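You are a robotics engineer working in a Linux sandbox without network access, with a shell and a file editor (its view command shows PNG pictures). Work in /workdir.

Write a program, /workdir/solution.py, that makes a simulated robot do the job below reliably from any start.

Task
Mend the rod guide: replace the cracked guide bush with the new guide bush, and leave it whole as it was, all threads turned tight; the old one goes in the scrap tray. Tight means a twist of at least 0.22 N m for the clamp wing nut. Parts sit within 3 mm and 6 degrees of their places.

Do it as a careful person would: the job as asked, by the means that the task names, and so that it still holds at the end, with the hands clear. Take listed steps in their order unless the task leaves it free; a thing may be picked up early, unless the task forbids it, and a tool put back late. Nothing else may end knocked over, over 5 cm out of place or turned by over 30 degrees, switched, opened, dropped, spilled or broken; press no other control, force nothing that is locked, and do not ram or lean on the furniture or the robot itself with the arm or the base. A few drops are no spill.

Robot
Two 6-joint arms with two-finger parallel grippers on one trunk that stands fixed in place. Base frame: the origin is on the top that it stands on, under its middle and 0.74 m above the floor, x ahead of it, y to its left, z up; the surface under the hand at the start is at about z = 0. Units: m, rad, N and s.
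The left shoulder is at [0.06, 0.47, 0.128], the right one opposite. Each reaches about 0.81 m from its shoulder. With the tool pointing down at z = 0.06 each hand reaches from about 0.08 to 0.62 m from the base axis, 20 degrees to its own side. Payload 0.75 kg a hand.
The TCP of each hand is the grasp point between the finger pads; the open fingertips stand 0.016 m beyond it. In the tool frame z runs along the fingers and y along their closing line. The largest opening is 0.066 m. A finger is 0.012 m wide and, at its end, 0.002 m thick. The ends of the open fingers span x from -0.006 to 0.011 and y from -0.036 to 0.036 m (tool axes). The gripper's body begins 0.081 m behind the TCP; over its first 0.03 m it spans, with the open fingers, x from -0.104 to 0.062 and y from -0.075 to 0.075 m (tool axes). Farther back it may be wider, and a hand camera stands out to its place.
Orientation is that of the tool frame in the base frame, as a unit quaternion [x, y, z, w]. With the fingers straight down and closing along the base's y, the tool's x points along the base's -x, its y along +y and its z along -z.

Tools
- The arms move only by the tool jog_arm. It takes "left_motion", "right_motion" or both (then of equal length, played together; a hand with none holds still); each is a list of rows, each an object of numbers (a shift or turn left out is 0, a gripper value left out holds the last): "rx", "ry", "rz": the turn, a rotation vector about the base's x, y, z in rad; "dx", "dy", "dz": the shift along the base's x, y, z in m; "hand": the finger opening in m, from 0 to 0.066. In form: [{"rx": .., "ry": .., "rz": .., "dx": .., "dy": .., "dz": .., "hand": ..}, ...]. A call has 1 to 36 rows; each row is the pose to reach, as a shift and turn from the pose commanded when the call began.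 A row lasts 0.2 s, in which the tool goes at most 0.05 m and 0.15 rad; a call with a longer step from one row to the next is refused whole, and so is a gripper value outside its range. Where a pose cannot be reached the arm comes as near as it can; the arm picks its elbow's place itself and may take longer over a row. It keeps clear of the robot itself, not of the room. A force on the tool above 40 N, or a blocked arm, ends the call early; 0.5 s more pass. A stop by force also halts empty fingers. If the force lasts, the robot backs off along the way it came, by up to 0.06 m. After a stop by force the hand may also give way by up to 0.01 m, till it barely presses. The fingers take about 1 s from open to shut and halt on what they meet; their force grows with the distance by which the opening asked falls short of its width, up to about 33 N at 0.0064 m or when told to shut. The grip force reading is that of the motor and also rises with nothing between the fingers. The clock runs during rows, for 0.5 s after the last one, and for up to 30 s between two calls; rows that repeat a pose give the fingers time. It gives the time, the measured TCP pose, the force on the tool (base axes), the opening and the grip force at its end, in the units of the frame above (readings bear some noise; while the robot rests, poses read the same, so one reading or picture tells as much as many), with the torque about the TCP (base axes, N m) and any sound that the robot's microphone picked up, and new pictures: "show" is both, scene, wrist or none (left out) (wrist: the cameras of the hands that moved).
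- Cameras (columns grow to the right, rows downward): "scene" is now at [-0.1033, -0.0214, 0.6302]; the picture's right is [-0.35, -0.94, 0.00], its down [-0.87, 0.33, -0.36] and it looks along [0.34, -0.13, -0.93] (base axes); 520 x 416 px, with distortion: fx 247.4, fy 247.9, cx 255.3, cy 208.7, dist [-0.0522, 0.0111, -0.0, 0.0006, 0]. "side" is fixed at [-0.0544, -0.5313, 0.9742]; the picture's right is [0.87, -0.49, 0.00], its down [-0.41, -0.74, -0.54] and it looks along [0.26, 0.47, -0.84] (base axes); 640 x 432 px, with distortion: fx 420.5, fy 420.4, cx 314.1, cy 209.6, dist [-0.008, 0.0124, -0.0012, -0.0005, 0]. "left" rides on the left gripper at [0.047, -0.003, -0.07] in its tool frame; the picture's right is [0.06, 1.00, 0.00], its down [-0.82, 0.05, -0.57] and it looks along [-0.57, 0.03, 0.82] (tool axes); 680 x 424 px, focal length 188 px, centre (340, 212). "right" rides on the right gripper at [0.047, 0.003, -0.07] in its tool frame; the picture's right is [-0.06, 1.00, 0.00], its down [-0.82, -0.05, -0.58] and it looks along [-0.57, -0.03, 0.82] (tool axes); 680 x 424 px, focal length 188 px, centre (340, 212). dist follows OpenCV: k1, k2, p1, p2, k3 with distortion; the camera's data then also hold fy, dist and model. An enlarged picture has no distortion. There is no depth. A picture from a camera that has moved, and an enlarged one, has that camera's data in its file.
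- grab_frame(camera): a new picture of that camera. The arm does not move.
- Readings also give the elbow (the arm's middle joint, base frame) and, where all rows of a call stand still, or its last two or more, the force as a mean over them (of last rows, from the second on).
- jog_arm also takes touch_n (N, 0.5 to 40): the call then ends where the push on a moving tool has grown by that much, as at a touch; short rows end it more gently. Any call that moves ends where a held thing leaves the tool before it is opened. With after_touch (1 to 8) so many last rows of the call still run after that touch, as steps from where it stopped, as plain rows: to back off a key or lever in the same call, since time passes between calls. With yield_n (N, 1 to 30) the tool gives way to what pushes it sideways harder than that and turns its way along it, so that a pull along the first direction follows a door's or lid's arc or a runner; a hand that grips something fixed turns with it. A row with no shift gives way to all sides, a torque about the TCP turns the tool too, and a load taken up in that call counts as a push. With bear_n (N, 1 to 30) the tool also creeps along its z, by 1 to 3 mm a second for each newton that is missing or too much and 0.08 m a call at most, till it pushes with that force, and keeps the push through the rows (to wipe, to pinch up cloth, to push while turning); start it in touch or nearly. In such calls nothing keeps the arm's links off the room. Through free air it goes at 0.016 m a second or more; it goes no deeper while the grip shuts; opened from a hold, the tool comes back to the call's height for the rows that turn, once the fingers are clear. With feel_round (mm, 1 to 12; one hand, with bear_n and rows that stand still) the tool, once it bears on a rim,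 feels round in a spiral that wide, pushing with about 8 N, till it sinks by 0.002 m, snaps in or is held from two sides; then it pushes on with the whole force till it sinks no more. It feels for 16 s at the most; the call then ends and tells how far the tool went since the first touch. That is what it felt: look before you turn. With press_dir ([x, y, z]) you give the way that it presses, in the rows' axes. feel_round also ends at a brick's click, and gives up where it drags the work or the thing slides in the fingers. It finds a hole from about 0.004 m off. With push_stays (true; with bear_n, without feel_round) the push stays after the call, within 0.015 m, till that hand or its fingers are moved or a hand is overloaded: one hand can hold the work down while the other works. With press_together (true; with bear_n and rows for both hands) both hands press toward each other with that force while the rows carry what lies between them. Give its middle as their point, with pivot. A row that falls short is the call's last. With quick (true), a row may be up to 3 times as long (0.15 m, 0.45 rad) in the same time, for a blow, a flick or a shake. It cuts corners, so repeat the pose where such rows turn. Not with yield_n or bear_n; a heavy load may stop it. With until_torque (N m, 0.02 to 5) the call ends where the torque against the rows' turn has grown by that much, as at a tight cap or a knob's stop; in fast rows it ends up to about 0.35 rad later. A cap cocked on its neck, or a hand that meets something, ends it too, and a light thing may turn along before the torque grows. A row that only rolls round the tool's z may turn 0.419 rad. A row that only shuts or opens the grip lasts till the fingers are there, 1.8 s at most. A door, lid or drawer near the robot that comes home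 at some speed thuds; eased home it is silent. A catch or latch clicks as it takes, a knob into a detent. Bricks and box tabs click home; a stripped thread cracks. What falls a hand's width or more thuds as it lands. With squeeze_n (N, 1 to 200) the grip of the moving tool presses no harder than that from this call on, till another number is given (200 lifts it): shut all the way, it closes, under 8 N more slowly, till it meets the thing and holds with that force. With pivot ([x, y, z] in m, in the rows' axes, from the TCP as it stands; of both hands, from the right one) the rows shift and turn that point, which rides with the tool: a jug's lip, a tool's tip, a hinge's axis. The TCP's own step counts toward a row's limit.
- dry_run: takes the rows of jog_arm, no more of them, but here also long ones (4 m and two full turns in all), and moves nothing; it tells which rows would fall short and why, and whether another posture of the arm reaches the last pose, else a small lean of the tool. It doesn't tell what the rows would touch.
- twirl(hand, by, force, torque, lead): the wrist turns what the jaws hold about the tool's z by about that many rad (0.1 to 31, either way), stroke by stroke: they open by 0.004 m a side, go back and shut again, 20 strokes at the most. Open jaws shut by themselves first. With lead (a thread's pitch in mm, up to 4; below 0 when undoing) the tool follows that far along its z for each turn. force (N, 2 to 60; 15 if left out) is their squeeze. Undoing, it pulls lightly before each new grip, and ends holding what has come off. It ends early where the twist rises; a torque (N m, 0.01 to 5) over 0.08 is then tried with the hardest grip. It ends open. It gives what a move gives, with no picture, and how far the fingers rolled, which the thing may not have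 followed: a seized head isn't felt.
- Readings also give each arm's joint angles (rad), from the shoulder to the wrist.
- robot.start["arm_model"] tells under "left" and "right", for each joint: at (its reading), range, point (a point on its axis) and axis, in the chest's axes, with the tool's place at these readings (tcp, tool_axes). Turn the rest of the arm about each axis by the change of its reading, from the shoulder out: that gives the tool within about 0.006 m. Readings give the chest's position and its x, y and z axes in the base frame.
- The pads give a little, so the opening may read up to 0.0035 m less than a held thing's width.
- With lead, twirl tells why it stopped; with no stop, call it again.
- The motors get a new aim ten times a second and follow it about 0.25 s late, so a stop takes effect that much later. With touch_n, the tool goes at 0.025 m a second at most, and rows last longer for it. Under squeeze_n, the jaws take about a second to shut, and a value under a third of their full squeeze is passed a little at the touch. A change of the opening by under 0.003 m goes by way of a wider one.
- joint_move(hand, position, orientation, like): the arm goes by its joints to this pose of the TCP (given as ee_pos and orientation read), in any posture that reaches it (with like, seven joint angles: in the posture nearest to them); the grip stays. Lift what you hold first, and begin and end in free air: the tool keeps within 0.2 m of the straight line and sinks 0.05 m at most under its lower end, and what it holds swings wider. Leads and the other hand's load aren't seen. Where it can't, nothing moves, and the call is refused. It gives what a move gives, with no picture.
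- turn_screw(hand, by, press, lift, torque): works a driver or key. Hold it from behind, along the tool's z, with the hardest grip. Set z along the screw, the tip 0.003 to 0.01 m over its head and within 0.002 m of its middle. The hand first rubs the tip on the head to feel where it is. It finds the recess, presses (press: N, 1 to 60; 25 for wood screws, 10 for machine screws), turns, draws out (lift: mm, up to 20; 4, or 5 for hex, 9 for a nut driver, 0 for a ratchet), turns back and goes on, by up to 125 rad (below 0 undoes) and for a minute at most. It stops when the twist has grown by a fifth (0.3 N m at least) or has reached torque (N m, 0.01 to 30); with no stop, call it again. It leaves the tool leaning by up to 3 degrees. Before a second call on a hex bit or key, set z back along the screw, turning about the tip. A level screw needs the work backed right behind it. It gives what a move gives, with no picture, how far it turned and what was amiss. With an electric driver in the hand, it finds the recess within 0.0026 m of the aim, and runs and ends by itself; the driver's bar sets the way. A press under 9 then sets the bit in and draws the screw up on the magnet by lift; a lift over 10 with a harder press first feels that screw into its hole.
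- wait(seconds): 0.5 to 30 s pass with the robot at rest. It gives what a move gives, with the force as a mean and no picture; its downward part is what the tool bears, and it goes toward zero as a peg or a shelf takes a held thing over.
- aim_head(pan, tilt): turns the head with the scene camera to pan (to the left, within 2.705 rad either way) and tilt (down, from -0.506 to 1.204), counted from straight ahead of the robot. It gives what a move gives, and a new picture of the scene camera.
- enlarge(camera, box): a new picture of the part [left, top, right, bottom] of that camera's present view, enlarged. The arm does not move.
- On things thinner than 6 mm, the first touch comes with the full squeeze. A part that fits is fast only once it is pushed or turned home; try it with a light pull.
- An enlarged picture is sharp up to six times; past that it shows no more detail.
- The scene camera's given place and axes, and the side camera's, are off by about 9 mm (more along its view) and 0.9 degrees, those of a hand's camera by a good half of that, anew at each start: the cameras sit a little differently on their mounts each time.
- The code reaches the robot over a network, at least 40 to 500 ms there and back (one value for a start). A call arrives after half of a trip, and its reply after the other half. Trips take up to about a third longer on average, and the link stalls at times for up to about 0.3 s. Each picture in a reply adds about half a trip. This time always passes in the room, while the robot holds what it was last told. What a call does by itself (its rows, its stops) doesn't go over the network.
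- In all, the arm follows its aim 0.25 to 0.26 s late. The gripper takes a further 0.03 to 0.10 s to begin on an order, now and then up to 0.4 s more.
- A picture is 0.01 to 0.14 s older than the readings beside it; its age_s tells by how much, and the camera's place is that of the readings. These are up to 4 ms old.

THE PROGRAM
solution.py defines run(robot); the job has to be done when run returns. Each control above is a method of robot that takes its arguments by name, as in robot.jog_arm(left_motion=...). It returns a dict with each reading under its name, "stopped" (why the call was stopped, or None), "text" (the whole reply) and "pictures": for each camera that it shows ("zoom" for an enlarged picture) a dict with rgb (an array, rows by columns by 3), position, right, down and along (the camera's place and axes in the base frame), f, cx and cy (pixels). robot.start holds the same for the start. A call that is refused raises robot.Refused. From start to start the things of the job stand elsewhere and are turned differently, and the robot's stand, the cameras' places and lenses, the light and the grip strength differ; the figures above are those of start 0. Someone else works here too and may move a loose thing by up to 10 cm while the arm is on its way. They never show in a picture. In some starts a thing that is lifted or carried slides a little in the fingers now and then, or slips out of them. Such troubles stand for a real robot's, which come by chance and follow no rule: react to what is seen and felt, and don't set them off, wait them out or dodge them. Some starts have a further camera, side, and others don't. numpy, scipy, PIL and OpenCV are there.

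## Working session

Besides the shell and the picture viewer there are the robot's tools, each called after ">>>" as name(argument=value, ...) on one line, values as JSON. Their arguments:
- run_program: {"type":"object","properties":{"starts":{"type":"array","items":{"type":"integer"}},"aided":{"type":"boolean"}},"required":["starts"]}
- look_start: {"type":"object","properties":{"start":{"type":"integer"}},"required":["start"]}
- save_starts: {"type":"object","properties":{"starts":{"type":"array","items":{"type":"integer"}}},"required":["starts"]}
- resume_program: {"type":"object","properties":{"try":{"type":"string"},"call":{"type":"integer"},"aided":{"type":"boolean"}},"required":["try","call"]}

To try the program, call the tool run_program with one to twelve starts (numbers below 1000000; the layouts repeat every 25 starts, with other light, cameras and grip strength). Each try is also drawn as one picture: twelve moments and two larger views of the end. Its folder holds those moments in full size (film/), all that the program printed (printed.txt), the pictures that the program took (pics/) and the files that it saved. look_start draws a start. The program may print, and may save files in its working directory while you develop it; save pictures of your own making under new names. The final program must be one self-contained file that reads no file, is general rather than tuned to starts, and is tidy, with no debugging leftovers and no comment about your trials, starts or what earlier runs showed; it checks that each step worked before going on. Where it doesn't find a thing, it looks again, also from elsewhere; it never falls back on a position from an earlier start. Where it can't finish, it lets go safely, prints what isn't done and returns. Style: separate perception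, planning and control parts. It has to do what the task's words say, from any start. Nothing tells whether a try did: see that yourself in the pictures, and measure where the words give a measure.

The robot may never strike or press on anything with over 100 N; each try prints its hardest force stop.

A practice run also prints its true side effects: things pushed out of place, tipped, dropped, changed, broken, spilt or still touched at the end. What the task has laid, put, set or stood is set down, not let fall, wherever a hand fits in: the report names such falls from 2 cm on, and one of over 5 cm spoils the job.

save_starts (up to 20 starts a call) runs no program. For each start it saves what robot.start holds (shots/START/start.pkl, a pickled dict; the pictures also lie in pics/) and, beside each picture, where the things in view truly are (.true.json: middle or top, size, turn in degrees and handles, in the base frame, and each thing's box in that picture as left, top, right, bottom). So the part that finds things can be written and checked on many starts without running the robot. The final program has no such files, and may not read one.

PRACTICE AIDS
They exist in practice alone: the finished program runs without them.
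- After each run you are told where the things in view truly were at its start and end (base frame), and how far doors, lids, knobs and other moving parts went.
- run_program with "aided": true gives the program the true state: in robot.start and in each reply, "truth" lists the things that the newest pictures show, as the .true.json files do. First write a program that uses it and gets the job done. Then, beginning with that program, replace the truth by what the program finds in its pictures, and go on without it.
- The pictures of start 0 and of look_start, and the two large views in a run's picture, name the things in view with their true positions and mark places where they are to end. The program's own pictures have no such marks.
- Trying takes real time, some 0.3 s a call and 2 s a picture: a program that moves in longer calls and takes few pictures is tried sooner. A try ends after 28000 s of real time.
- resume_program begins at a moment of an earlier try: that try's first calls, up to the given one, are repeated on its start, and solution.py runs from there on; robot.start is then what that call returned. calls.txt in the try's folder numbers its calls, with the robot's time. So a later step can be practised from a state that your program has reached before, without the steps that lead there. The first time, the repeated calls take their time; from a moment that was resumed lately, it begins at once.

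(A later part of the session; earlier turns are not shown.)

```bash
cd /workdir && cat src/g_chain.py src/h_estimate.py src/i_plan.py src/k_arm.py
```

```text
# ----------------------------------------------------------------------------
# Planning: an arm's kinematics
# ----------------------------------------------------------------------------

class Chain:
    """The six turning joints of one arm, from the robot's own model."""

    def __init__(self, start, side):
        model = start["arm_model"][side]
        chest = pose(start["chest position"], np.array(start["chest axes"], float).T)
        self.used = [i for i, axis in enumerate(model["axis"]) if norm(axis) > 0.5]
        self.axes = unit(np.array(model["axis"])[self.used]) @ chest[:3, :3].T
        self.points = apply(chest, np.array(model["point"])[self.used])
        self.at = np.array(model["at"])[self.used]
        self.low, self.high = np.array(model["range"])[self.used].T
        axes = Rotation.from_matrix(np.array(model["tool_axes"]).T).as_matrix()
        self.tool = chest @ pose(model["tcp"], axes)
        self.shoulder = self.points[1]

    def links(self, q):
        """Tool pose, and the axis and a point of each joint."""
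        T, axes, points = np.eye(4), [], []
        for axis, point, R in zip(self.axes, self.points, turn(self.axes * (q - self.at)[:, None])):
            axes.append(T[:3, :3] @ axis)
            points.append(apply(T, point))
            T = T @ pose(point - R @ point, R)
        return T @ self.tool, np.array(axes), np.array(points)

    def forward(self, q):
        """Tool pose, and its shift and turn in the base's axes per unit of each joint."""
        T, axes, points = self.links(q)
        return T, np.vstack([np.cross(axes, T[:3, 3] - points).T, axes.T])

    def tool_pose(self, q):
        return self.links(q)[0]

    def guess(self, T):
        """Joints with the elbow up and the tool pointing down, turned toward pose T."""
        q = np.array([self.axes[0, 2] * heading(T[:3, 3] - self.shoulder), 0.2, 1.4, 0, 1.5, 0])
        now, axes, _ = self.links(q)
        q[5] = axes[5] @ turn_vector(T @ inv(now))
        return q

    def solve(self, T, q):
        """Joints near q that give pose T, or None."""
        q = np.array(q, float)
        for _ in range(40):
            now, J = self.forward(q)
            error = np.r_[T[:3, 3] - now[:3, 3], turn_vector(T[:3, :3] @ now[:3, :3].T)]
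            if norm(error) < 1e-6:
                return q
            step = np.linalg.solve(J.T @ J + 1e-7 * np.eye(6), J.T @ error)
            q += step * min(1.0, 0.3 / np.abs(step).max())
        return None



class Bearings:
    """Where the tool truly is, given the joints' readings: a Kalman filter fed by sightings of the guide.

    Its state: an offset for each joint, a shift of the arm's foot, a small rest (shift, turn) that holds
    only near the posture of the latest sighting, and the guide's slide on the table since that sighting.
    """

    REST = np.r_[[0.5 * MM] * 3, [0.15 * DEG] * 3]
    CREEP = np.r_[0.4 * MM, 0.4 * MM, 0.2 * DEG]
    SHOVE = np.r_[0.02, 0.02, 10 * DEG]

    def __init__(self, chain):
        self.chain = chain
        self.state = np.zeros(18)
        spread = np.r_[3 * DEG, [1.8 * DEG] * 5, 0.012, 0.012, 0.004, self.REST, np.zeros(3)]
        self.covariance = np.diag(spread ** 2)
        self.seen_at = None

    def _fading(self, q):
        return 0.0 if self.seen_at is None else float(np.exp(-2 * norm((q - self.seen_at)[:5])))

    def true_pose(self, q):
        rest = self.state[9:15] * self._fading(q)
        T = self.chain.tool_pose(q + self.state[:6])
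        return pose(T[:3, 3] + self.state[6:9] + rest[:3], turn(rest[3:]) @ T[:3, :3])

    def joints_for(self, T, near):
        """The readings at which the tool is truly at T, or None."""
        q = np.array(near, float)
        for _ in range(2):
            rest = self.state[9:15] * self._fading(q)
            goal = pose(T[:3, 3] - self.state[6:9] - rest[:3], turn(-rest[3:]) @ T[:3, :3])
            q = self.chain.solve(goal, q + self.state[:6])
            if q is None:
                return None
            q = q - self.state[:6]
        return q

    def _slope(self, q, guide):
        """The guide's seeming motion, in its own axes, per unit of state."""
        motion = np.hstack([self.chain.forward(q + self.state[:6])[1], np.eye(6)[:, :3], np.eye(6)])
        shift = motion[:3] + np.cross(motion[3:].T, guide[:3, 3] - self.true_pose(q)[:3, 3]).T
        back = -guide[:3, :3].T
        return np.hstack([np.vstack([back @ shift, back @ motion[3:]]), np.eye(6)[:, [0, 1, 5]]])

    def learn(self, q, guide, seen, information):
        """Takes in the guide's pose as seen from the tool. Returns the guide's pose on the table."""
        noise = np.linalg.inv(information / 6 + np.diag(1 / np.r_[[0.01] * 3, [0.05] * 3] ** 2))
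        noise += np.diag(np.r_[[0.1 * MM] * 3, [0.05 * DEG] * 3] ** 2)
        fading = self._fading(q)
        scale = np.r_[np.ones(9), [fading] * 6, np.ones(3)]
        covariance = self.covariance * np.outer(scale, scale)
        covariance += np.diag(np.r_[np.zeros(9), self.REST ** 2 * max(1 - fading ** 2, 0.2), self.CREEP ** 2])
        prior = self.state = self.state * scale
        self.seen_at = q
        for attempt in range(3):
            H = self._slope(q, guide)
            moved = guide @ flat_pose(*self.state[15:17], 0, self.state[17])
            surprise = difference(inv(self.true_pose(q)) @ moved, seen) + H @ (self.state - prior)
            if attempt == 0 and surprise @ np.linalg.solve(H @ covariance @ H.T + noise, surprise) > 20:
                covariance[15:, 15:] += np.diag(self.SHOVE ** 2)
            gain = covariance @ H.T @ np.linalg.inv(H @ covariance @ H.T + noise)
            self.state = prior + gain @ surprise
        self.covariance = covariance - gain @ H @ covariance
        slide, self.state[15:] = self.state[15:].copy(), 0
        return guide @ flat_pose(*slide[:2], 0, slide[2])


# ----------------------------------------------------------------------------
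# Planning: grasps, free places and the hand's room
# ----------------------------------------------------------------------------

def from_above(tip, yaw):
    """The tool's pose with the fingers straight down and their ends at this point."""
    return pose(np.asarray(tip) + Z * FINGER_END, pointing_down(yaw))


class Grasp:
    """A way to hold a part, given in its frame: where the fingers end, how they point, and how they close.

    A proper grasp serves to fit the part. Any other only takes it to the bare table, where the hand leans
    over so that the finger named by rise (1, -1 or 0 for neither) comes uppermost and the part tips over.
    """

    def __init__(self, tip, approach, closing, width, rise=None, offset=3.5):
        axes = np.column_stack([np.cross(closing, approach), closing, approach])
        self.T = pose(mm(*tip), axes) @ pose(-X * offset * MM - Z * FINGER_END)
        self.width, self.opening = width * MM, (width + 15) * MM
        self.proper, self.lean = rise is None, -45 * DEG * (rise or 0)


SIGNS = (-1, 1)
NUT_FINGER_HEIGHT = 3.5 * MM
GRASPS = {
    NUT: [Grasp((0, 0, NUT_FINGER_HEIGHT / MM), -Z, s * Y, 17.7, offset=0) for s in SIGNS]
    + [Grasp((0, 2 * t, 6.4), -t * Y, s * Z, 12.8, s) for s in SIGNS for t in SIGNS]
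    + [Grasp((-2 * t, 0, 6.4), -t * X, s * Y, 17.7, 1) for s in SIGNS for t in SIGNS]
    + [Grasp((0, 0, 9), Z, s * Y, 17.7, 1) for s in SIGNS]
    + [Grasp((0, 0, 13), -Z, s * X, 40.3, 0) for s in SIGNS],
    CLAMP: [Grasp((0, 24 * s, 5), -Z, s * X, 24, offset=0) for s in SIGNS]
    + [Grasp((4 * t, -20 * s * t, 8.5), -t * X, s * Z, 17, s) for s in SIGNS for t in SIGNS]
    + [Grasp((0, -20 * s, 8), Z, s * X, 24, 1) for s in SIGNS]
    + [Grasp((0, -24 * s, 5), -Z, s * X, 24, 0) for s in SIGNS],
    BUSH: [Grasp((0, 0, 8), -Z, s * X, 35) for s in SIGNS]
    + [Grasp((10 * t, 0, 0), -t * X, closing, 34, 1) for closing in (Y, -Y, Z, -Z) for t in SIGNS]
    + [Grasp((0, 0, -4), -Z, s * Y, 26, 0) for s in SIGNS],
    ROD: [Grasp((KNOB[0] / MM, 0, -5), -Z, s * Y, 22, offset=3) for s in SIGNS],
}
GRASPS[OLD_BUSH] = GRASPS[BUSH]


def resting_as_held(part, yaw, lean=0.0):
    """The pose at which a held part touches the table at the origin, with the tool so turned and leaning."""
    return part.kind.resting(pointing_down(yaw) @ turn(X * lean) @ part.grasp.T[:3, :3].T)


def detour(start, end):
    """A pose by which the hand goes round the camera pole, turned as it is at the nearer end; none if not needed."""
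    near, far = sorted((start, end), key=lambda T: norm(T[:2, 3]))
    way = (far - near)[:3, 3]
    closest = near[:3, 3] + way * np.clip(-(near[:2, 3] @ way[:2]) / (way[:2] @ way[:2] + 1e-9), 0, 1)
    if norm(closest[:2]) > min(0.15, norm(near[:2, 3]) - 0.005):
        return []
    return [pose(np.r_[0.16 * unit(closest[:2]), closest[2]], near[:3, :3])]


class Room:
    """The bare table as the head saw it, the camera pole, and what stands tall at the table's far side."""

    HAND = mm((-104, -35, -90), (-104, 35, -90), (-35, -75, -90), (-35, 75, -90), (62, -45, -90), (62, 45, -90))
    POLE_RADIUS = 0.03
    MARGIN = 0.03

    def __init__(self, view, bench):
        self.bench = bench
        bare = cv2.morphologyEx(Plan(view).bare().astype(np.uint8), cv2.MORPH_OPEN, np.ones((7, 7), np.uint8)) > 0
        self.bare = bare & (Plan.POINTS[..., 0] > -0.02)
        low = bare | Plan.within(bench.guide.pose, mm(-100, -65), mm(100, 65))
        self.ahead = Plan.depth(np.maximum.accumulate(low[::-1], axis=0)[::-1])

    def crowding(self, T):
        """By how much the gripper's body lacks a fair distance from the pole and the tall things."""
        hull = apply(T, self.HAND)
        pole = np.linalg.norm(hull[:, :2], axis=1).min() - self.POLE_RADIUS
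        wall = (Plan.read(self.ahead, hull) + 0.3 * hull[:, 2]).min()
        return max(self.MARGIN - pole, 0) + max(self.MARGIN - wall, 0)

    def cost(self, hand, poses):
        joints = [hand.joints_for(T) for T in poses]
        if any(q is None or abs(q[5]) > 2.75 for q in joints):
            return np.inf
        return sum(10 * self.crowding(T) + 0.01 * q[5] ** 2 for T, q in zip(poses, joints))

    def easiest(self, hand, options):
        """Of several lists of tool poses, the index of the one that suits the arm best."""
        costs = [self.cost(hand, poses) for poses in options]
        if min(costs) == np.inf:
            raise Trouble(f"a place is out of the {hand.side} arm's reach")
        return int(np.argmin(costs))

    def serves(self, hand, part, places):
        """Whether a hand that holds the part properly reaches one of these poses, with something to spare."""
        spare = pose(unit((places[0][:3, 3] - hand.chain.shoulder) * (1, 1, 0)) * 0.01 + Z * 0.07)
        return any(self.cost(hand, [spare @ P @ grasp.T]) < np.inf
                   for P in places for grasp in GRASPS[part.kind] if grasp.proper)

    def best_grasp(self, hand, part, places):
        """The grasp that suits the part as it lies; a proper one has to suit one of these poses too."""
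        others, costs = self.bench.others(part), []
        for grasp in GRASPS[part.kind]:
            T = part.pose @ grasp.T
            lean = np.arccos(np.clip(-T[2, 2], -1, 1))
            cost = self.cost(hand, [T, T @ pose(-Z * 0.05)]) + 2 * lean ** 2 if lean < 56 * DEG else np.inf
            if cost < np.inf and not grasp.proper:
                cost += 1.0
            elif cost < np.inf and places:
                cost += min(self.cost(hand, [P @ grasp.T]) for P in places)
            if part.holder is Table:
                cost += 0.15 * others.hides(100 * Z, apply(T, finger_skin(grasp.opening))).sum()
            costs.append(cost)
        note("grasps", np.array(costs))
        return GRASPS[part.kind][int(np.argmin(costs))] if min(costs) < np.inf else None

    def free_place(self, part, near, hands):
        """A pose on the bare table, near a point and within these hands' reach, for the part that the first holds."""
        bench, points = self.bench, Plan.POINTS
        taken = Plan.within(bench.guide.pose, mm(-120, -85), mm(120, 85))
        taken |= Plan.within(bench.guide.pose, mm(0, -25), mm(210, 25))
        for other in bench.parts:
            if other.holder is Table and other not in (part, bench.guide):
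                taken |= np.linalg.norm(points - other.middle[:2], axis=2) < other.kind.radius
        depth = Plan.depth(self.bare & ~taken)
        cost = np.linalg.norm(points - near[:2], axis=2) + 5 * np.maximum(0.09 - self.ahead, 0)
        cost += 5 * np.maximum(0.15 - np.linalg.norm(points, axis=2), 0)
        for hand in hands:
            reach = np.linalg.norm(points - hand.chain.shoulder[:2], axis=2)
            cost += 20 * np.maximum(np.abs(reach - 0.375) - 0.16, 0)
        options = []
        for yaw in np.arange(0, 2 * np.pi, np.pi / 6):
            rest = resting_as_held(part, yaw, part.grasp.lean)
            ends = [s * rest[:3, 1] * max(part.kind.radius - 0.022, 0) for s in (-1, 0, 1)]
            low = [point * share for point in apply(rest @ part.grasp.T, self.HAND) if point[2] < 0.055 for share in (0.5, 1)]
            room = np.min([Plan.read(depth, points + point[:2]) for point in ends + low], axis=0)
            total = cost + 20 * np.maximum(0.036 - room, 0)
            place = pose((*points[np.unravel_index(total.argmin(), total.shape)], 0)) @ rest
            options.append((total.min() + self.cost(hands[0], [raised(place, z) @ inv(part.T) for z in (0, 0.1)]), place))
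        total, place = min(options, key=lambda option: option[0])
        if total == np.inf:
            raise Trouble(f"there is no place for the {part.name}")
        return place

    def viewpoint(self, hand, spot):
        """A pose from which the hand's camera sees a spot of the table."""
        back = (hand.chain.shoulder - spot) * (1, 1, 0)
        tip = spot * (1, 1, 0) + unit(back) * max(0.01, norm(back) - 0.52) + Z * max(0.1, spot[2] + 0.06)
        options = [[from_above(tip + away, heading(back) + k * np.pi / 4)]
                   for away in (0 * X, unit(back) * 0.06, unit(tip * (1, 1, 0)) * 0.06) for k in range(-2, 3)]
        return options[self.easiest(hand, options)][0]

    def stroke_range(self, hand, tip):
        """The half turn of the wrist's roll in which the hand is least crowded over this point."""
        q = hand.joints_for(from_above(tip, heading(hand.chain.shoulder - tip)))
        if q is None:
            raise Trouble(f"a wing nut is out of the {hand.side} arm's reach")
        rolls = np.arange(-2.5, 2.51, 0.1)
        costs = [self.crowding(hand.bearings.true_pose(np.r_[q[:5], r])) + 0.0003 * r * r for r in rolls]
        low = rolls[np.convolve(costs, np.ones(32), "valid").argmin()]
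        return low, low + np.pi


# ----------------------------------------------------------------------------
# Control: the link to the robot, and moving a soft arm exactly
# ----------------------------------------------------------------------------

class Trouble(Exception):
    """A step could not be done, perhaps because a part was not where it was thought to be."""

    def __init__(self, message, missing=None):
        super().__init__(message)
        self.missing = missing


class Link:
    """Calls the robot and keeps its latest readings."""

    def __init__(self, robot):
        self.robot, self.readings = robot, dict(robot.start)

    def call(self, name, **arguments):
        try:
            reply = getattr(self.robot, name)(**arguments)
        except self.robot.Refused as refusal:
            raise Trouble(f"the robot refused a call ({refusal})") from refusal
        self.readings.update(reply)
        return reply


class Arm:
    """One arm in terms of its motors' readings.

    Friction makes each joint trail its aim by some play, and weight makes it sag. Both are added to the
    rows, so that the joints come to rest where they are wanted. The robot does not tell its aim; a Kalman
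    filter keeps track of it, along with the play and what the sag's formula misses.
    """

    PLAY = np.array([4.0, 11.4, 7.8, 1.9, 1.9, 5.0]) * 1e-3
    BIAS = np.array([1.0, 4.0, 2.0, 0.4, 0.8, 0.5]) * 1e-3
    SCATTER = np.array([1.3, 3.0, 3.2, 1.7, 3.2, 3.0]) * 1e-3
    MOST_ROWS = 36

    def __init__(self, link, side):
        self.link, self.side = link, side
        self.chain = Chain(link.robot.start, side)
        self.play, self.bias = self.PLAY.copy(), np.zeros(6)
        self.covariance = np.diag(np.r_[np.zeros(6), self.BIAS, 0.15 * self.PLAY] ** 2)
        self._lose_aim()

    def reading(self, name):
        return self.link.readings[f"{self.side}_{name}"]

    @property
    def joints(self):
        direct = np.array(self.reading("joint angles"))[self.chain.used]
        tool = pose(self.reading("ee_pos"), Rotation.from_quat(self.reading("orientation")).as_matrix())
        derived = self.chain.solve(tool, direct)
        return direct if derived is None or np.abs(derived - direct).max() > 0.02 else (direct + derived) / 2

    def sag(self, q):
        points = self.chain.links(q)[2]
        outward = unit((points[4] - self.chain.shoulder) * (1, 1, 0))
        elbow, wrist = (points[[2, 4]] - self.chain.shoulder) @ outward
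        return self.bias + (0, -0.0555 * elbow - 0.0325 * wrist, -0.0248 * (wrist - elbow), 0, 0, 0)

    def _aim_jacobian(self):
        """An error of the aim stays fixed in the base's axes for the shift, and in the tool's for the turn."""
        T, J = self.chain.forward(self.aim)
        return np.vstack([J[:3], T[:3, :3].T @ J[3:]])

    def _lose_aim(self):
        q = self.joints
        self.aim = q + self.sag(q)
        J = self._aim_jacobian()
        self.covariance[:6], self.covariance[:, :6] = 0, 0
        self.covariance[:6, :6] = J @ np.diag((self.PLAY + 4e-3) ** 2) @ J.T

    def _learn(self, senses, travel):
        q = self.joints
        driven = (senses != 0) | (self.PLAY < 2e-3)
        self.covariance[6:12, 6:12] += np.diag(self.BIAS ** 2) * min(travel + 0.03, 1)
        to_joints = np.linalg.pinv(self._aim_jacobian(), 1e-3)
        H = np.hstack([to_joints, -np.eye(6), -np.diag(senses)])[driven]
        surprise = (q - self.aim + self.sag(q))[driven]
        spread = H @ self.covariance @ H.T + np.diag((self.SCATTER + self.PLAY * (senses == 0))[driven] ** 2)
        if surprise @ np.linalg.solve(spread, surprise) > 100:
            return
        gain = self.covariance @ H.T @ np.linalg.inv(spread)
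        change = gain @ surprise
        self.aim = self.aim + to_joints @ change[:6]
        self.bias, self.play = self.bias + change[6:12], self.play + change[12:]
        self.covariance -= gain @ H @ self.covariance
        note('   arm', senses.astype(int), np.round(surprise * 1e3, 1), np.round(self.bias * 1e3, 1), np.round(self.play * 1e3, 1))

    def follow(self, path, opening=None, hold=2, free=True, show="none", **options):
        """Plays joint positions, one a row. A joint that the path leaves where it is keeps its aim.

        The play is taken out again at the end, or the joints would creep on.
        free: the hand touches nothing, so the way the joints follow can be learned from.
        """
        before = self.joints
        aims, aim, mark = [], self.aim, before
        senses, run = np.zeros(6), np.zeros(6)
        for q in path:
            moving = np.abs(q - mark) > 5e-4
            sense = np.where(moving, np.sign(q - mark), senses)
            run = np.where(sense == senses, run, 0) + np.abs(q - mark) * moving
            senses, mark = sense, np.where(moving, q, mark)
            aim = np.where(senses != 0, q + self.sag(q) + senses * self.play, aim)
            aims.append(aim)
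        aims += [aim] * hold + [aim - senses * self.play]
        for first in range(0, len(aims), self.MOST_ROWS):
            last = first + self.MOST_ROWS >= len(aims)
            reply = self.send(aims[first:first + self.MOST_ROWS], opening, show=show if last else "none", **options)
        if free:
            self._learn(senses * (run > 4e-3), norm((path[-1] - before)[:5]))
        return reply

    def relax(self):
        """Aims at where the joints are, so that the tool stops pressing."""
        q = self.joints
        self.send([(self.aim + q + self.sag(q)) / 2, q + self.sag(q)])

    def send(self, aims, opening=None, **options):
        """Plays aims for the joints as they are."""
        origin, rows = self.chain.tool_pose(self.aim), []
        for aim in aims:
            T = self.chain.tool_pose(aim)
            step = np.r_[T[:3, 3] - origin[:3, 3], turn_vector(T[:3, :3] @ origin[:3, :3].T)]
            rows.append(dict(zip(("dx", "dy", "dz", "rx", "ry", "rz"), map(float, step))))
            if opening is not None:
                rows[-1]["hand"] = float(min(opening, FULL_OPENING))
        reply = self.link.call("jog_arm", **{f"{self.side}_motion": rows}, **options)
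        self.aim = aims[-1]
        short = "out of reach" in reply["text"]
        if short or reply["stopped"]:
            note("STOP", reply["stopped"], [t for t in reply["text"].split("\n") if ": [" not in t][-4:])
            self._lose_aim()
            raise Trouble(f"the {self.side} arm was stopped ({reply['stopped'] or 'out of reach'})")
        return reply
```

```bash
cd /workdir && cat src/l_hand.py src/n_job.py src/z_main.py
```

```text
def eased(count):
    """Shares of a way, row by row, that start and end gently; no step is longer than 1 / count."""
    steps = np.r_[0.5, np.ones(max(count - 1, 0)), 0.5, 0.2] if count > 1 else np.array([0.75, 0.25])
    return np.cumsum(steps) / steps.sum()


class Hand:
    """One hand in terms of its true pose, as far as the sightings of the guide have told it."""

    up = -Z

    def __init__(self, link, side):
        self.link, self.side = link, side
        self.arm = Arm(link, side)
        self.chain = self.arm.chain
        self.bearings = Bearings(self.chain)
        self.mount = nominal_mount(side)
        self.lens = View(link.robot.start["pictures"][side])

    @property
    def pose(self):
        return self.bearings.true_pose(self.arm.joints)

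    @property
    def opening(self):
        return float(self.arm.reading("width"))

    def joints_for(self, goal):
        """Readings that give this true pose, with the wrist's roll within half a turn; None if there are none."""
        q = self.bearings.joints_for(goal, self.chain.guess(goal))
        if q is None:
            return None
        q[5] = wrap(q[5])
        return q if (q > self.chain.low + 0.02).all() and (q < self.chain.high - 0.02).all() else None

    def route(self, start, end, speed, spin=0.11):
        """Joint positions along which the tool goes straight while the wrist rolls evenly."""
        unrolled = np.r_[np.ones(5), 0]
        A, B = self.chain.tool_pose(start * unrolled), self.chain.tool_pose(end * unrolled)
        shift, twist, roll = B[:3, 3] - A[:3, 3], turn_vector(B @ inv(A)), end[5] - start[5]
        count = int(np.ceil(max(norm(shift) / speed, (norm(twist) + abs(roll)) / spin, 1)))
        q, path = start * unrolled, []
        for t in eased(count):
            q = self.chain.solve(pose(A[:3, 3] + t * shift, turn(t * twist) @ A[:3, :3]), q)
            if q is None:
                raise Trouble("a pose is out of reach")
            path.append(q + (1 - unrolled) * (start[5] + t * roll))
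        return path

    def path(self, goals, speed):
        """Joint positions that lead straight from one true pose to the next."""
        q, path = self.arm.joints, []
        for goal in goals:
            end = self.joints_for(goal)
            if end is None:
                raise Trouble("a pose is out of reach")
            path += self.route(q, end, speed)
            q = end
        return path

    def go(self, *goals, speed=0.03, **options):
        reply = self.arm.follow(self.path(goals, speed), **options)
        note("go", self.side, err(self, goals[-1]))
        return reply

    def settle(self, goal, point=Z * FINGER_END, within=0.8 * MM):
        """Corrects the pose until a point of the tool is over its place at the goal."""
        gain = 0.7
        for _ in range(7):
            before = apply(self.pose, point)
            off, lean = before - apply(goal, point), turn_vector(self.pose @ inv(goal))
            far = abs(off[2]) > 1.8 * MM or norm(off[:2]) > 3.5 * MM
            if far or norm(lean[:2]) > 1.3 * DEG or abs(lean[2]) > 4 * DEG:
                self.go(goal)
            elif norm(off[:2]) > within or abs(lean[2]) > 0.7 * DEG:
                self.trim(goal, point, gain)
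                gain = gain + 0.4 if norm(apply(self.pose, point) - before) < 0.25 * MM else 0.7
            else:
                return

    def feed(self, goal, way, beyond):
        """Goes in steps along a direction to the goal and beyond it, until something holds the tool back.

        Returns how far short of the goal the tool ends.
        """
        short = way @ (goal - self.pose)[:3, 3]
        for left in np.linspace(short, -beyond, 1 + int(np.ceil(max(short + beyond, MM) / (5.6 * MM))))[1:]:
            self.go(pose(-way * left) @ goal, speed=0.004, free=False, hold=1)
            short = way @ (goal - self.pose)[:3, 3]
            lag, push = short - left, -way @ self.arm.reading("contact_force")
            note("  fed", round(lag * 1e3, 1), round(push, 1))
            if lag > 9 * MM or push > 9 or lag > 3.5 * MM and push > 3.5:
                self.arm.relax()
                break
        note("feed", round(short * 1e3, 1), round(left * 1e3, 1), ft(self))
        return short

    def trim(self, goal, point, gain):
        """Brings a point of the tool over its place at the goal by the wrist alone, which has little play."""
        q, T = self.arm.joints, self.pose
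        J = self.chain.forward(q + self.bearings.state[:6])[1][:, 3:]
        moves = J[:3] + np.cross(J[3:].T, T[:3, :3] @ point).T
        error = np.r_[(apply(goal, point) - apply(T, point))[:2], turn_vector(goal @ inv(T))[2]]
        step = np.linalg.solve(np.vstack([moves[:2], J[5]]), error)
        step[2] *= abs(error[2]) > 0.3 * DEG
        self.arm.follow([q + np.r_[0, 0, 0, gain * step]], hold=1)
        note("trim", mmdeg(np.r_[apply(self.pose, point) - apply(goal, point), turn_vector(self.pose @ inv(goal))]))

    def grip(self, opening, **options):
        return self.arm.send([self.arm.aim] * 2, opening, **options)

    def roll(self, angle, before=None, step=0.4, **options):
        """Rolls the wrist to this reading, after setting the fingers to the opening before."""
        aim = self.arm.aim
        by = angle - aim[5]
        count = max(int(np.ceil(abs(by) / step)), 1)
        shares = np.r_[[0] * 2 * (before is not None), np.arange(1, count + 1) / count, 1]
        return self.arm.send([aim + np.r_[np.zeros(5), by * t] for t in shares], before, **options)

    def view(self, reply=None, box=None):
        """A picture of the hand's camera, with the fingers masked and the camera's true pose."""
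        if box is not None:
            picture = self.link.call("enlarge", camera=self.side, box=box)["pictures"]["zoom"]
        else:
            picture = (reply or self.link.call("grab_frame", camera=self.side))["pictures"][self.side]
        view = View(picture)
        view.camera = self.camera
        block_fingers(view, self.mount, self.opening)
        return view

    def closer(self, point, radius):
        """An enlarged view of a ball round this point."""
        return self.view(box=self.lens.frame(self.camera, point, radius))

    @property
    def camera(self):
        return self.pose @ self.mount

    def calibrate(self):
        """Finds the camera's true place on the hand from the fingers' edges."""
        shots = []
        for opening in (0.04, 0.015, FULL_OPENING):
            reply = self.arm.send([self.arm.aim] * 3, opening, show="wrist")
            shots.append((View(reply["pictures"][self.side]), self.opening))
        zoom = self.link.call("enlarge", camera=self.side, box=[int(k * n / 3) for k in (1, 2) for n in self.lens.size])
        shots.append((View(zoom["pictures"]["zoom"]), self.opening))
        mount = find_mount(self.side, shots)
        if mount is not None:
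            self.mount = mount
        return mount is not None


class Head:
    """The scene camera."""

    TILT = 1.2

    def __init__(self, link):
        self.link, self.lens = link, None
        self.pans = deque((0.0, 0.5, -0.5))

    def view(self, pan):
        self.lens = View(self.link.call("aim_head", pan=pan, tilt=self.TILT)["pictures"]["scene"])
        return self.lens

    def closer(self, point, radius):
        box = self.lens.frame(self.lens.camera, point, radius)
        return View(self.link.call("enlarge", camera="scene", box=box)["pictures"]["zoom"])


# ----------------------------------------------------------------------------
# The job
# ----------------------------------------------------------------------------

def seated(part, place, axis):
    """Whether a part lies at this pose in its holder's frame, with this axis of its own in line."""
    off, middle = inv(place) @ part.T, part.kind.middle
    return norm(apply(off, middle) - middle) < 2.5 * MM and norm(np.cross(off[:3, :3] @ axis, axis)) < 4 * DEG


class Job(Threading):
    """The steps. Each can be begun again after a trouble, and goes on from how things then are."""

    ROD_PULL = 0.075
    TRIES = 6

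    def steps(self):
        return [("find the things", self.prepare),
                ("take the first wing nut off", lambda: self.take_nut_off(0)),
                ("take the second wing nut off", lambda: self.take_nut_off(1)),
                ("take the clamp off", self.take_clamp_off),
                ("draw the rod back", lambda: self.slide_rod(self.ROD_PULL, 5 * MM)),
                ("put the cracked bush in the tray", self.scrap_old_bush),
                ("fit the new bush", self.fit_new_bush),
                ("push the rod home", lambda: self.slide_rod(0.0, 1.2 * MM)),
                ("put the clamp on", self.put_clamp_on),
                ("screw the first wing nut tight", lambda: self.put_nut_on(0)),
                ("screw the second wing nut tight", lambda: self.put_nut_on(1)),
                ("stand clear", self.free_hands)]

    def prepare(self):
        for hand in (self.left, self.right):
            self.park(hand)
            if not (hand.calibrate() or hand.calibrate()):
                raise Trouble(f"the {hand.side} camera does not show its fingers clearly")
        for part in (self.bench.guide, self.bench.tray, self.bench.new_bush):
            self.survey(part)
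        self.take_bearings(self.right)

    def take_nut_off(self, index):
        nut = self.bench.nuts[index]
        if nut.holder is self.bench.guide:
            self.unscrew(self.right, nut, STUDS[index])
        self.put_aside(self.fetch(nut), nut, self.right)

    def take_clamp_off(self):
        self.put_aside(self.fetch(self.bench.clamp), self.bench.clamp, self.right)

    def slide_rod(self, to, within):
        hand, rod, guide = self.right, self.bench.rod, self.bench.guide
        self.use(hand)
        for _ in range(4):
            self.seize(hand, rod, [guide.pose @ pose((to, 0, ROD_HEIGHT))])
            for _ in range(10):
                at = (inv(guide.pose) @ rod.pose)[0, 3]
                if abs(to - at) < within / 2:
                    break
                goal = guide.pose @ pose((at + np.clip(to - at, -0.02, 0.02), 0, ROD_HEIGHT)) @ inv(rod.T)
                self.look(hand, hand.go(goal, speed=0.008, free=False, show="wrist"))
                note("rod", mmdeg(difference(guide.pose, rod.pose)), ft(hand))
            self.let_go(hand, rod, guide, True)
            note("rod at", mmdeg(difference(np.eye(4), rod.T)))
            if abs(rod.T[0, 3] - to) < within:
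                return
        raise Trouble("the rod does not slide")

    def scrapped(self):
        bush = self.bench.old_bush
        at = apply(inv(self.bench.tray.pose), bush.middle)
        return bush.holder is Table and np.abs(at[:2]).max() < 0.05 and at[2] < 0.035

    def scrap_old_bush(self):
        bush, tray = self.bench.old_bush, self.bench.tray
        if self.scrapped():
            return
        hand = self.fetch(bush, [raised(tray.pose, BUSH_RADIUS)], anyhow=True)
        for _ in range(3):
            before = tray.middle
            places = [raised(tray.pose, TRAY_FLOOR) @ resting_as_held(bush, k * np.pi / 2) for k in range(4)]
            place = places[self.room.easiest(hand, [[P @ inv(bush.T)] for P in places])]
            view = self.look(hand, self.travel(hand, raised(place, 0.09) @ inv(bush.T), show="wrist"), False)
            if not self.bench.measure(view, tray, spread_of(6, 4, 1, 3)):
                raise Trouble("the scrap tray is not where it was", tray)
            if norm((tray.middle - before)[:2]) < 0.012:
                break
        self.lower(hand, bush, place)
        self.let_go(hand, bush, Table, False)
        if not self.scrapped():
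            raise Trouble("the cracked bush is not in the tray")

    def fit(self, part, places, mouth):
        hand = self.fetch(part, [self.bench.guide.pose @ place for place in places])
        self.insert(hand, part, places, mouth)

    def fit_new_bush(self):
        bush = self.bench.new_bush
        self.fit(bush, [flat_pose(*SADDLE, yaw) for yaw in (0, np.pi)], 0.016)
        if not seated(bush, pose(SADDLE), X):
            raise Trouble("the new bush does not sit in the saddle")

    def put_clamp_on(self):
        clamp = self.bench.clamp
        self.fit(clamp, [pose(SADDLE)], STUD_TOP - SADDLE[2])
        if not seated(clamp, pose(SADDLE), Y):
            raise Trouble("the clamp does not sit on the saddle")

    def put_nut_on(self, index):
        nut, stud, start = self.bench.nuts[index], STUDS[index], CLAMP_TOP + self.THREAD
        if nut.holder is not self.bench.guide or nut.T[2, 3] > start + 2 * MM:
            self.fit(nut, [flat_pose(*stud[:2], start, k * np.pi / 4) for k in range(8)], STUD_TOP - start)
        self.screw_down(self.right, nut, stud)

    def free_hands(self):
        """Lets go of what is fixed, takes note of what has been lost, and parks the hands."""
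        for hand in (self.left, self.right):
            part = self.load(hand)
            if part is self.bench.rod:
                part.put(self.bench.guide)
            elif part:
                hand.grip(0.0)
                if hand.opening < part.grasp.width - 4.5 * MM:
                    part.put(Table, raised(part.pose, 0.015 - part.middle[2]))
                    part.lost = True
            if not self.load(hand):
                hand.grip(max(hand.opening, 0.044))
            self.park(hand)

    def regroup(self, missing):
        """After a trouble: finds the guide again, and then whatever is not where it was thought to be."""
        bench = self.bench
        self.free_hands()
        self.head.pans.rotate()
        if self.room is None:
            return
        if missing is bench.guide:
            self.survey(missing)
        view = self.take_bearings(self.right)
        if missing is bench.tray:
            self.survey(missing)
        elif missing is bench.rod:
            bench.measure(view, missing, spread_of(25, 1, 1, 1))
        elif missing and missing.kind.tumbles and missing.holder in (Table, bench.guide):
            missing.lost = True
        for part in bench.parts:
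            if part.lost:
                self.locate(part)

    def attempt(self, step):
        trouble = None
        for _ in range(self.TRIES):
            try:
                if trouble:
                    self.regroup(trouble.missing)
                return step()
            except Trouble as new_trouble:
                trouble = new_trouble
                note("TROUBLE", trouble)
        raise trouble

    def give_up(self):
        """Sets down what is held and stands clear, as far as that can still be done."""
        for action in (self.free_hands, lambda: self.unload(self.left), lambda: self.unload(self.right), self.free_hands):
            try:
                action()
            except Trouble as trouble:
                print(f"While standing clear: {trouble}.")

    def unload(self, hand):
        if self.load(hand):
            self.put_aside(hand, self.load(hand), hand)


def run(robot):
    job = Job(Link(robot))
    steps = job.steps()
    for index, (_, step) in enumerate(steps):
        try:
            job.attempt(step)
        except Trouble as trouble:
            job.give_up()
            print(f"Stopped, because {trouble}. Not done: {'; '.join(name for name, _ in steps[index:])}.")
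            return
    print("The rod guide has its new bush, both wing nuts are tight, and the cracked bush is in the tray.")
```

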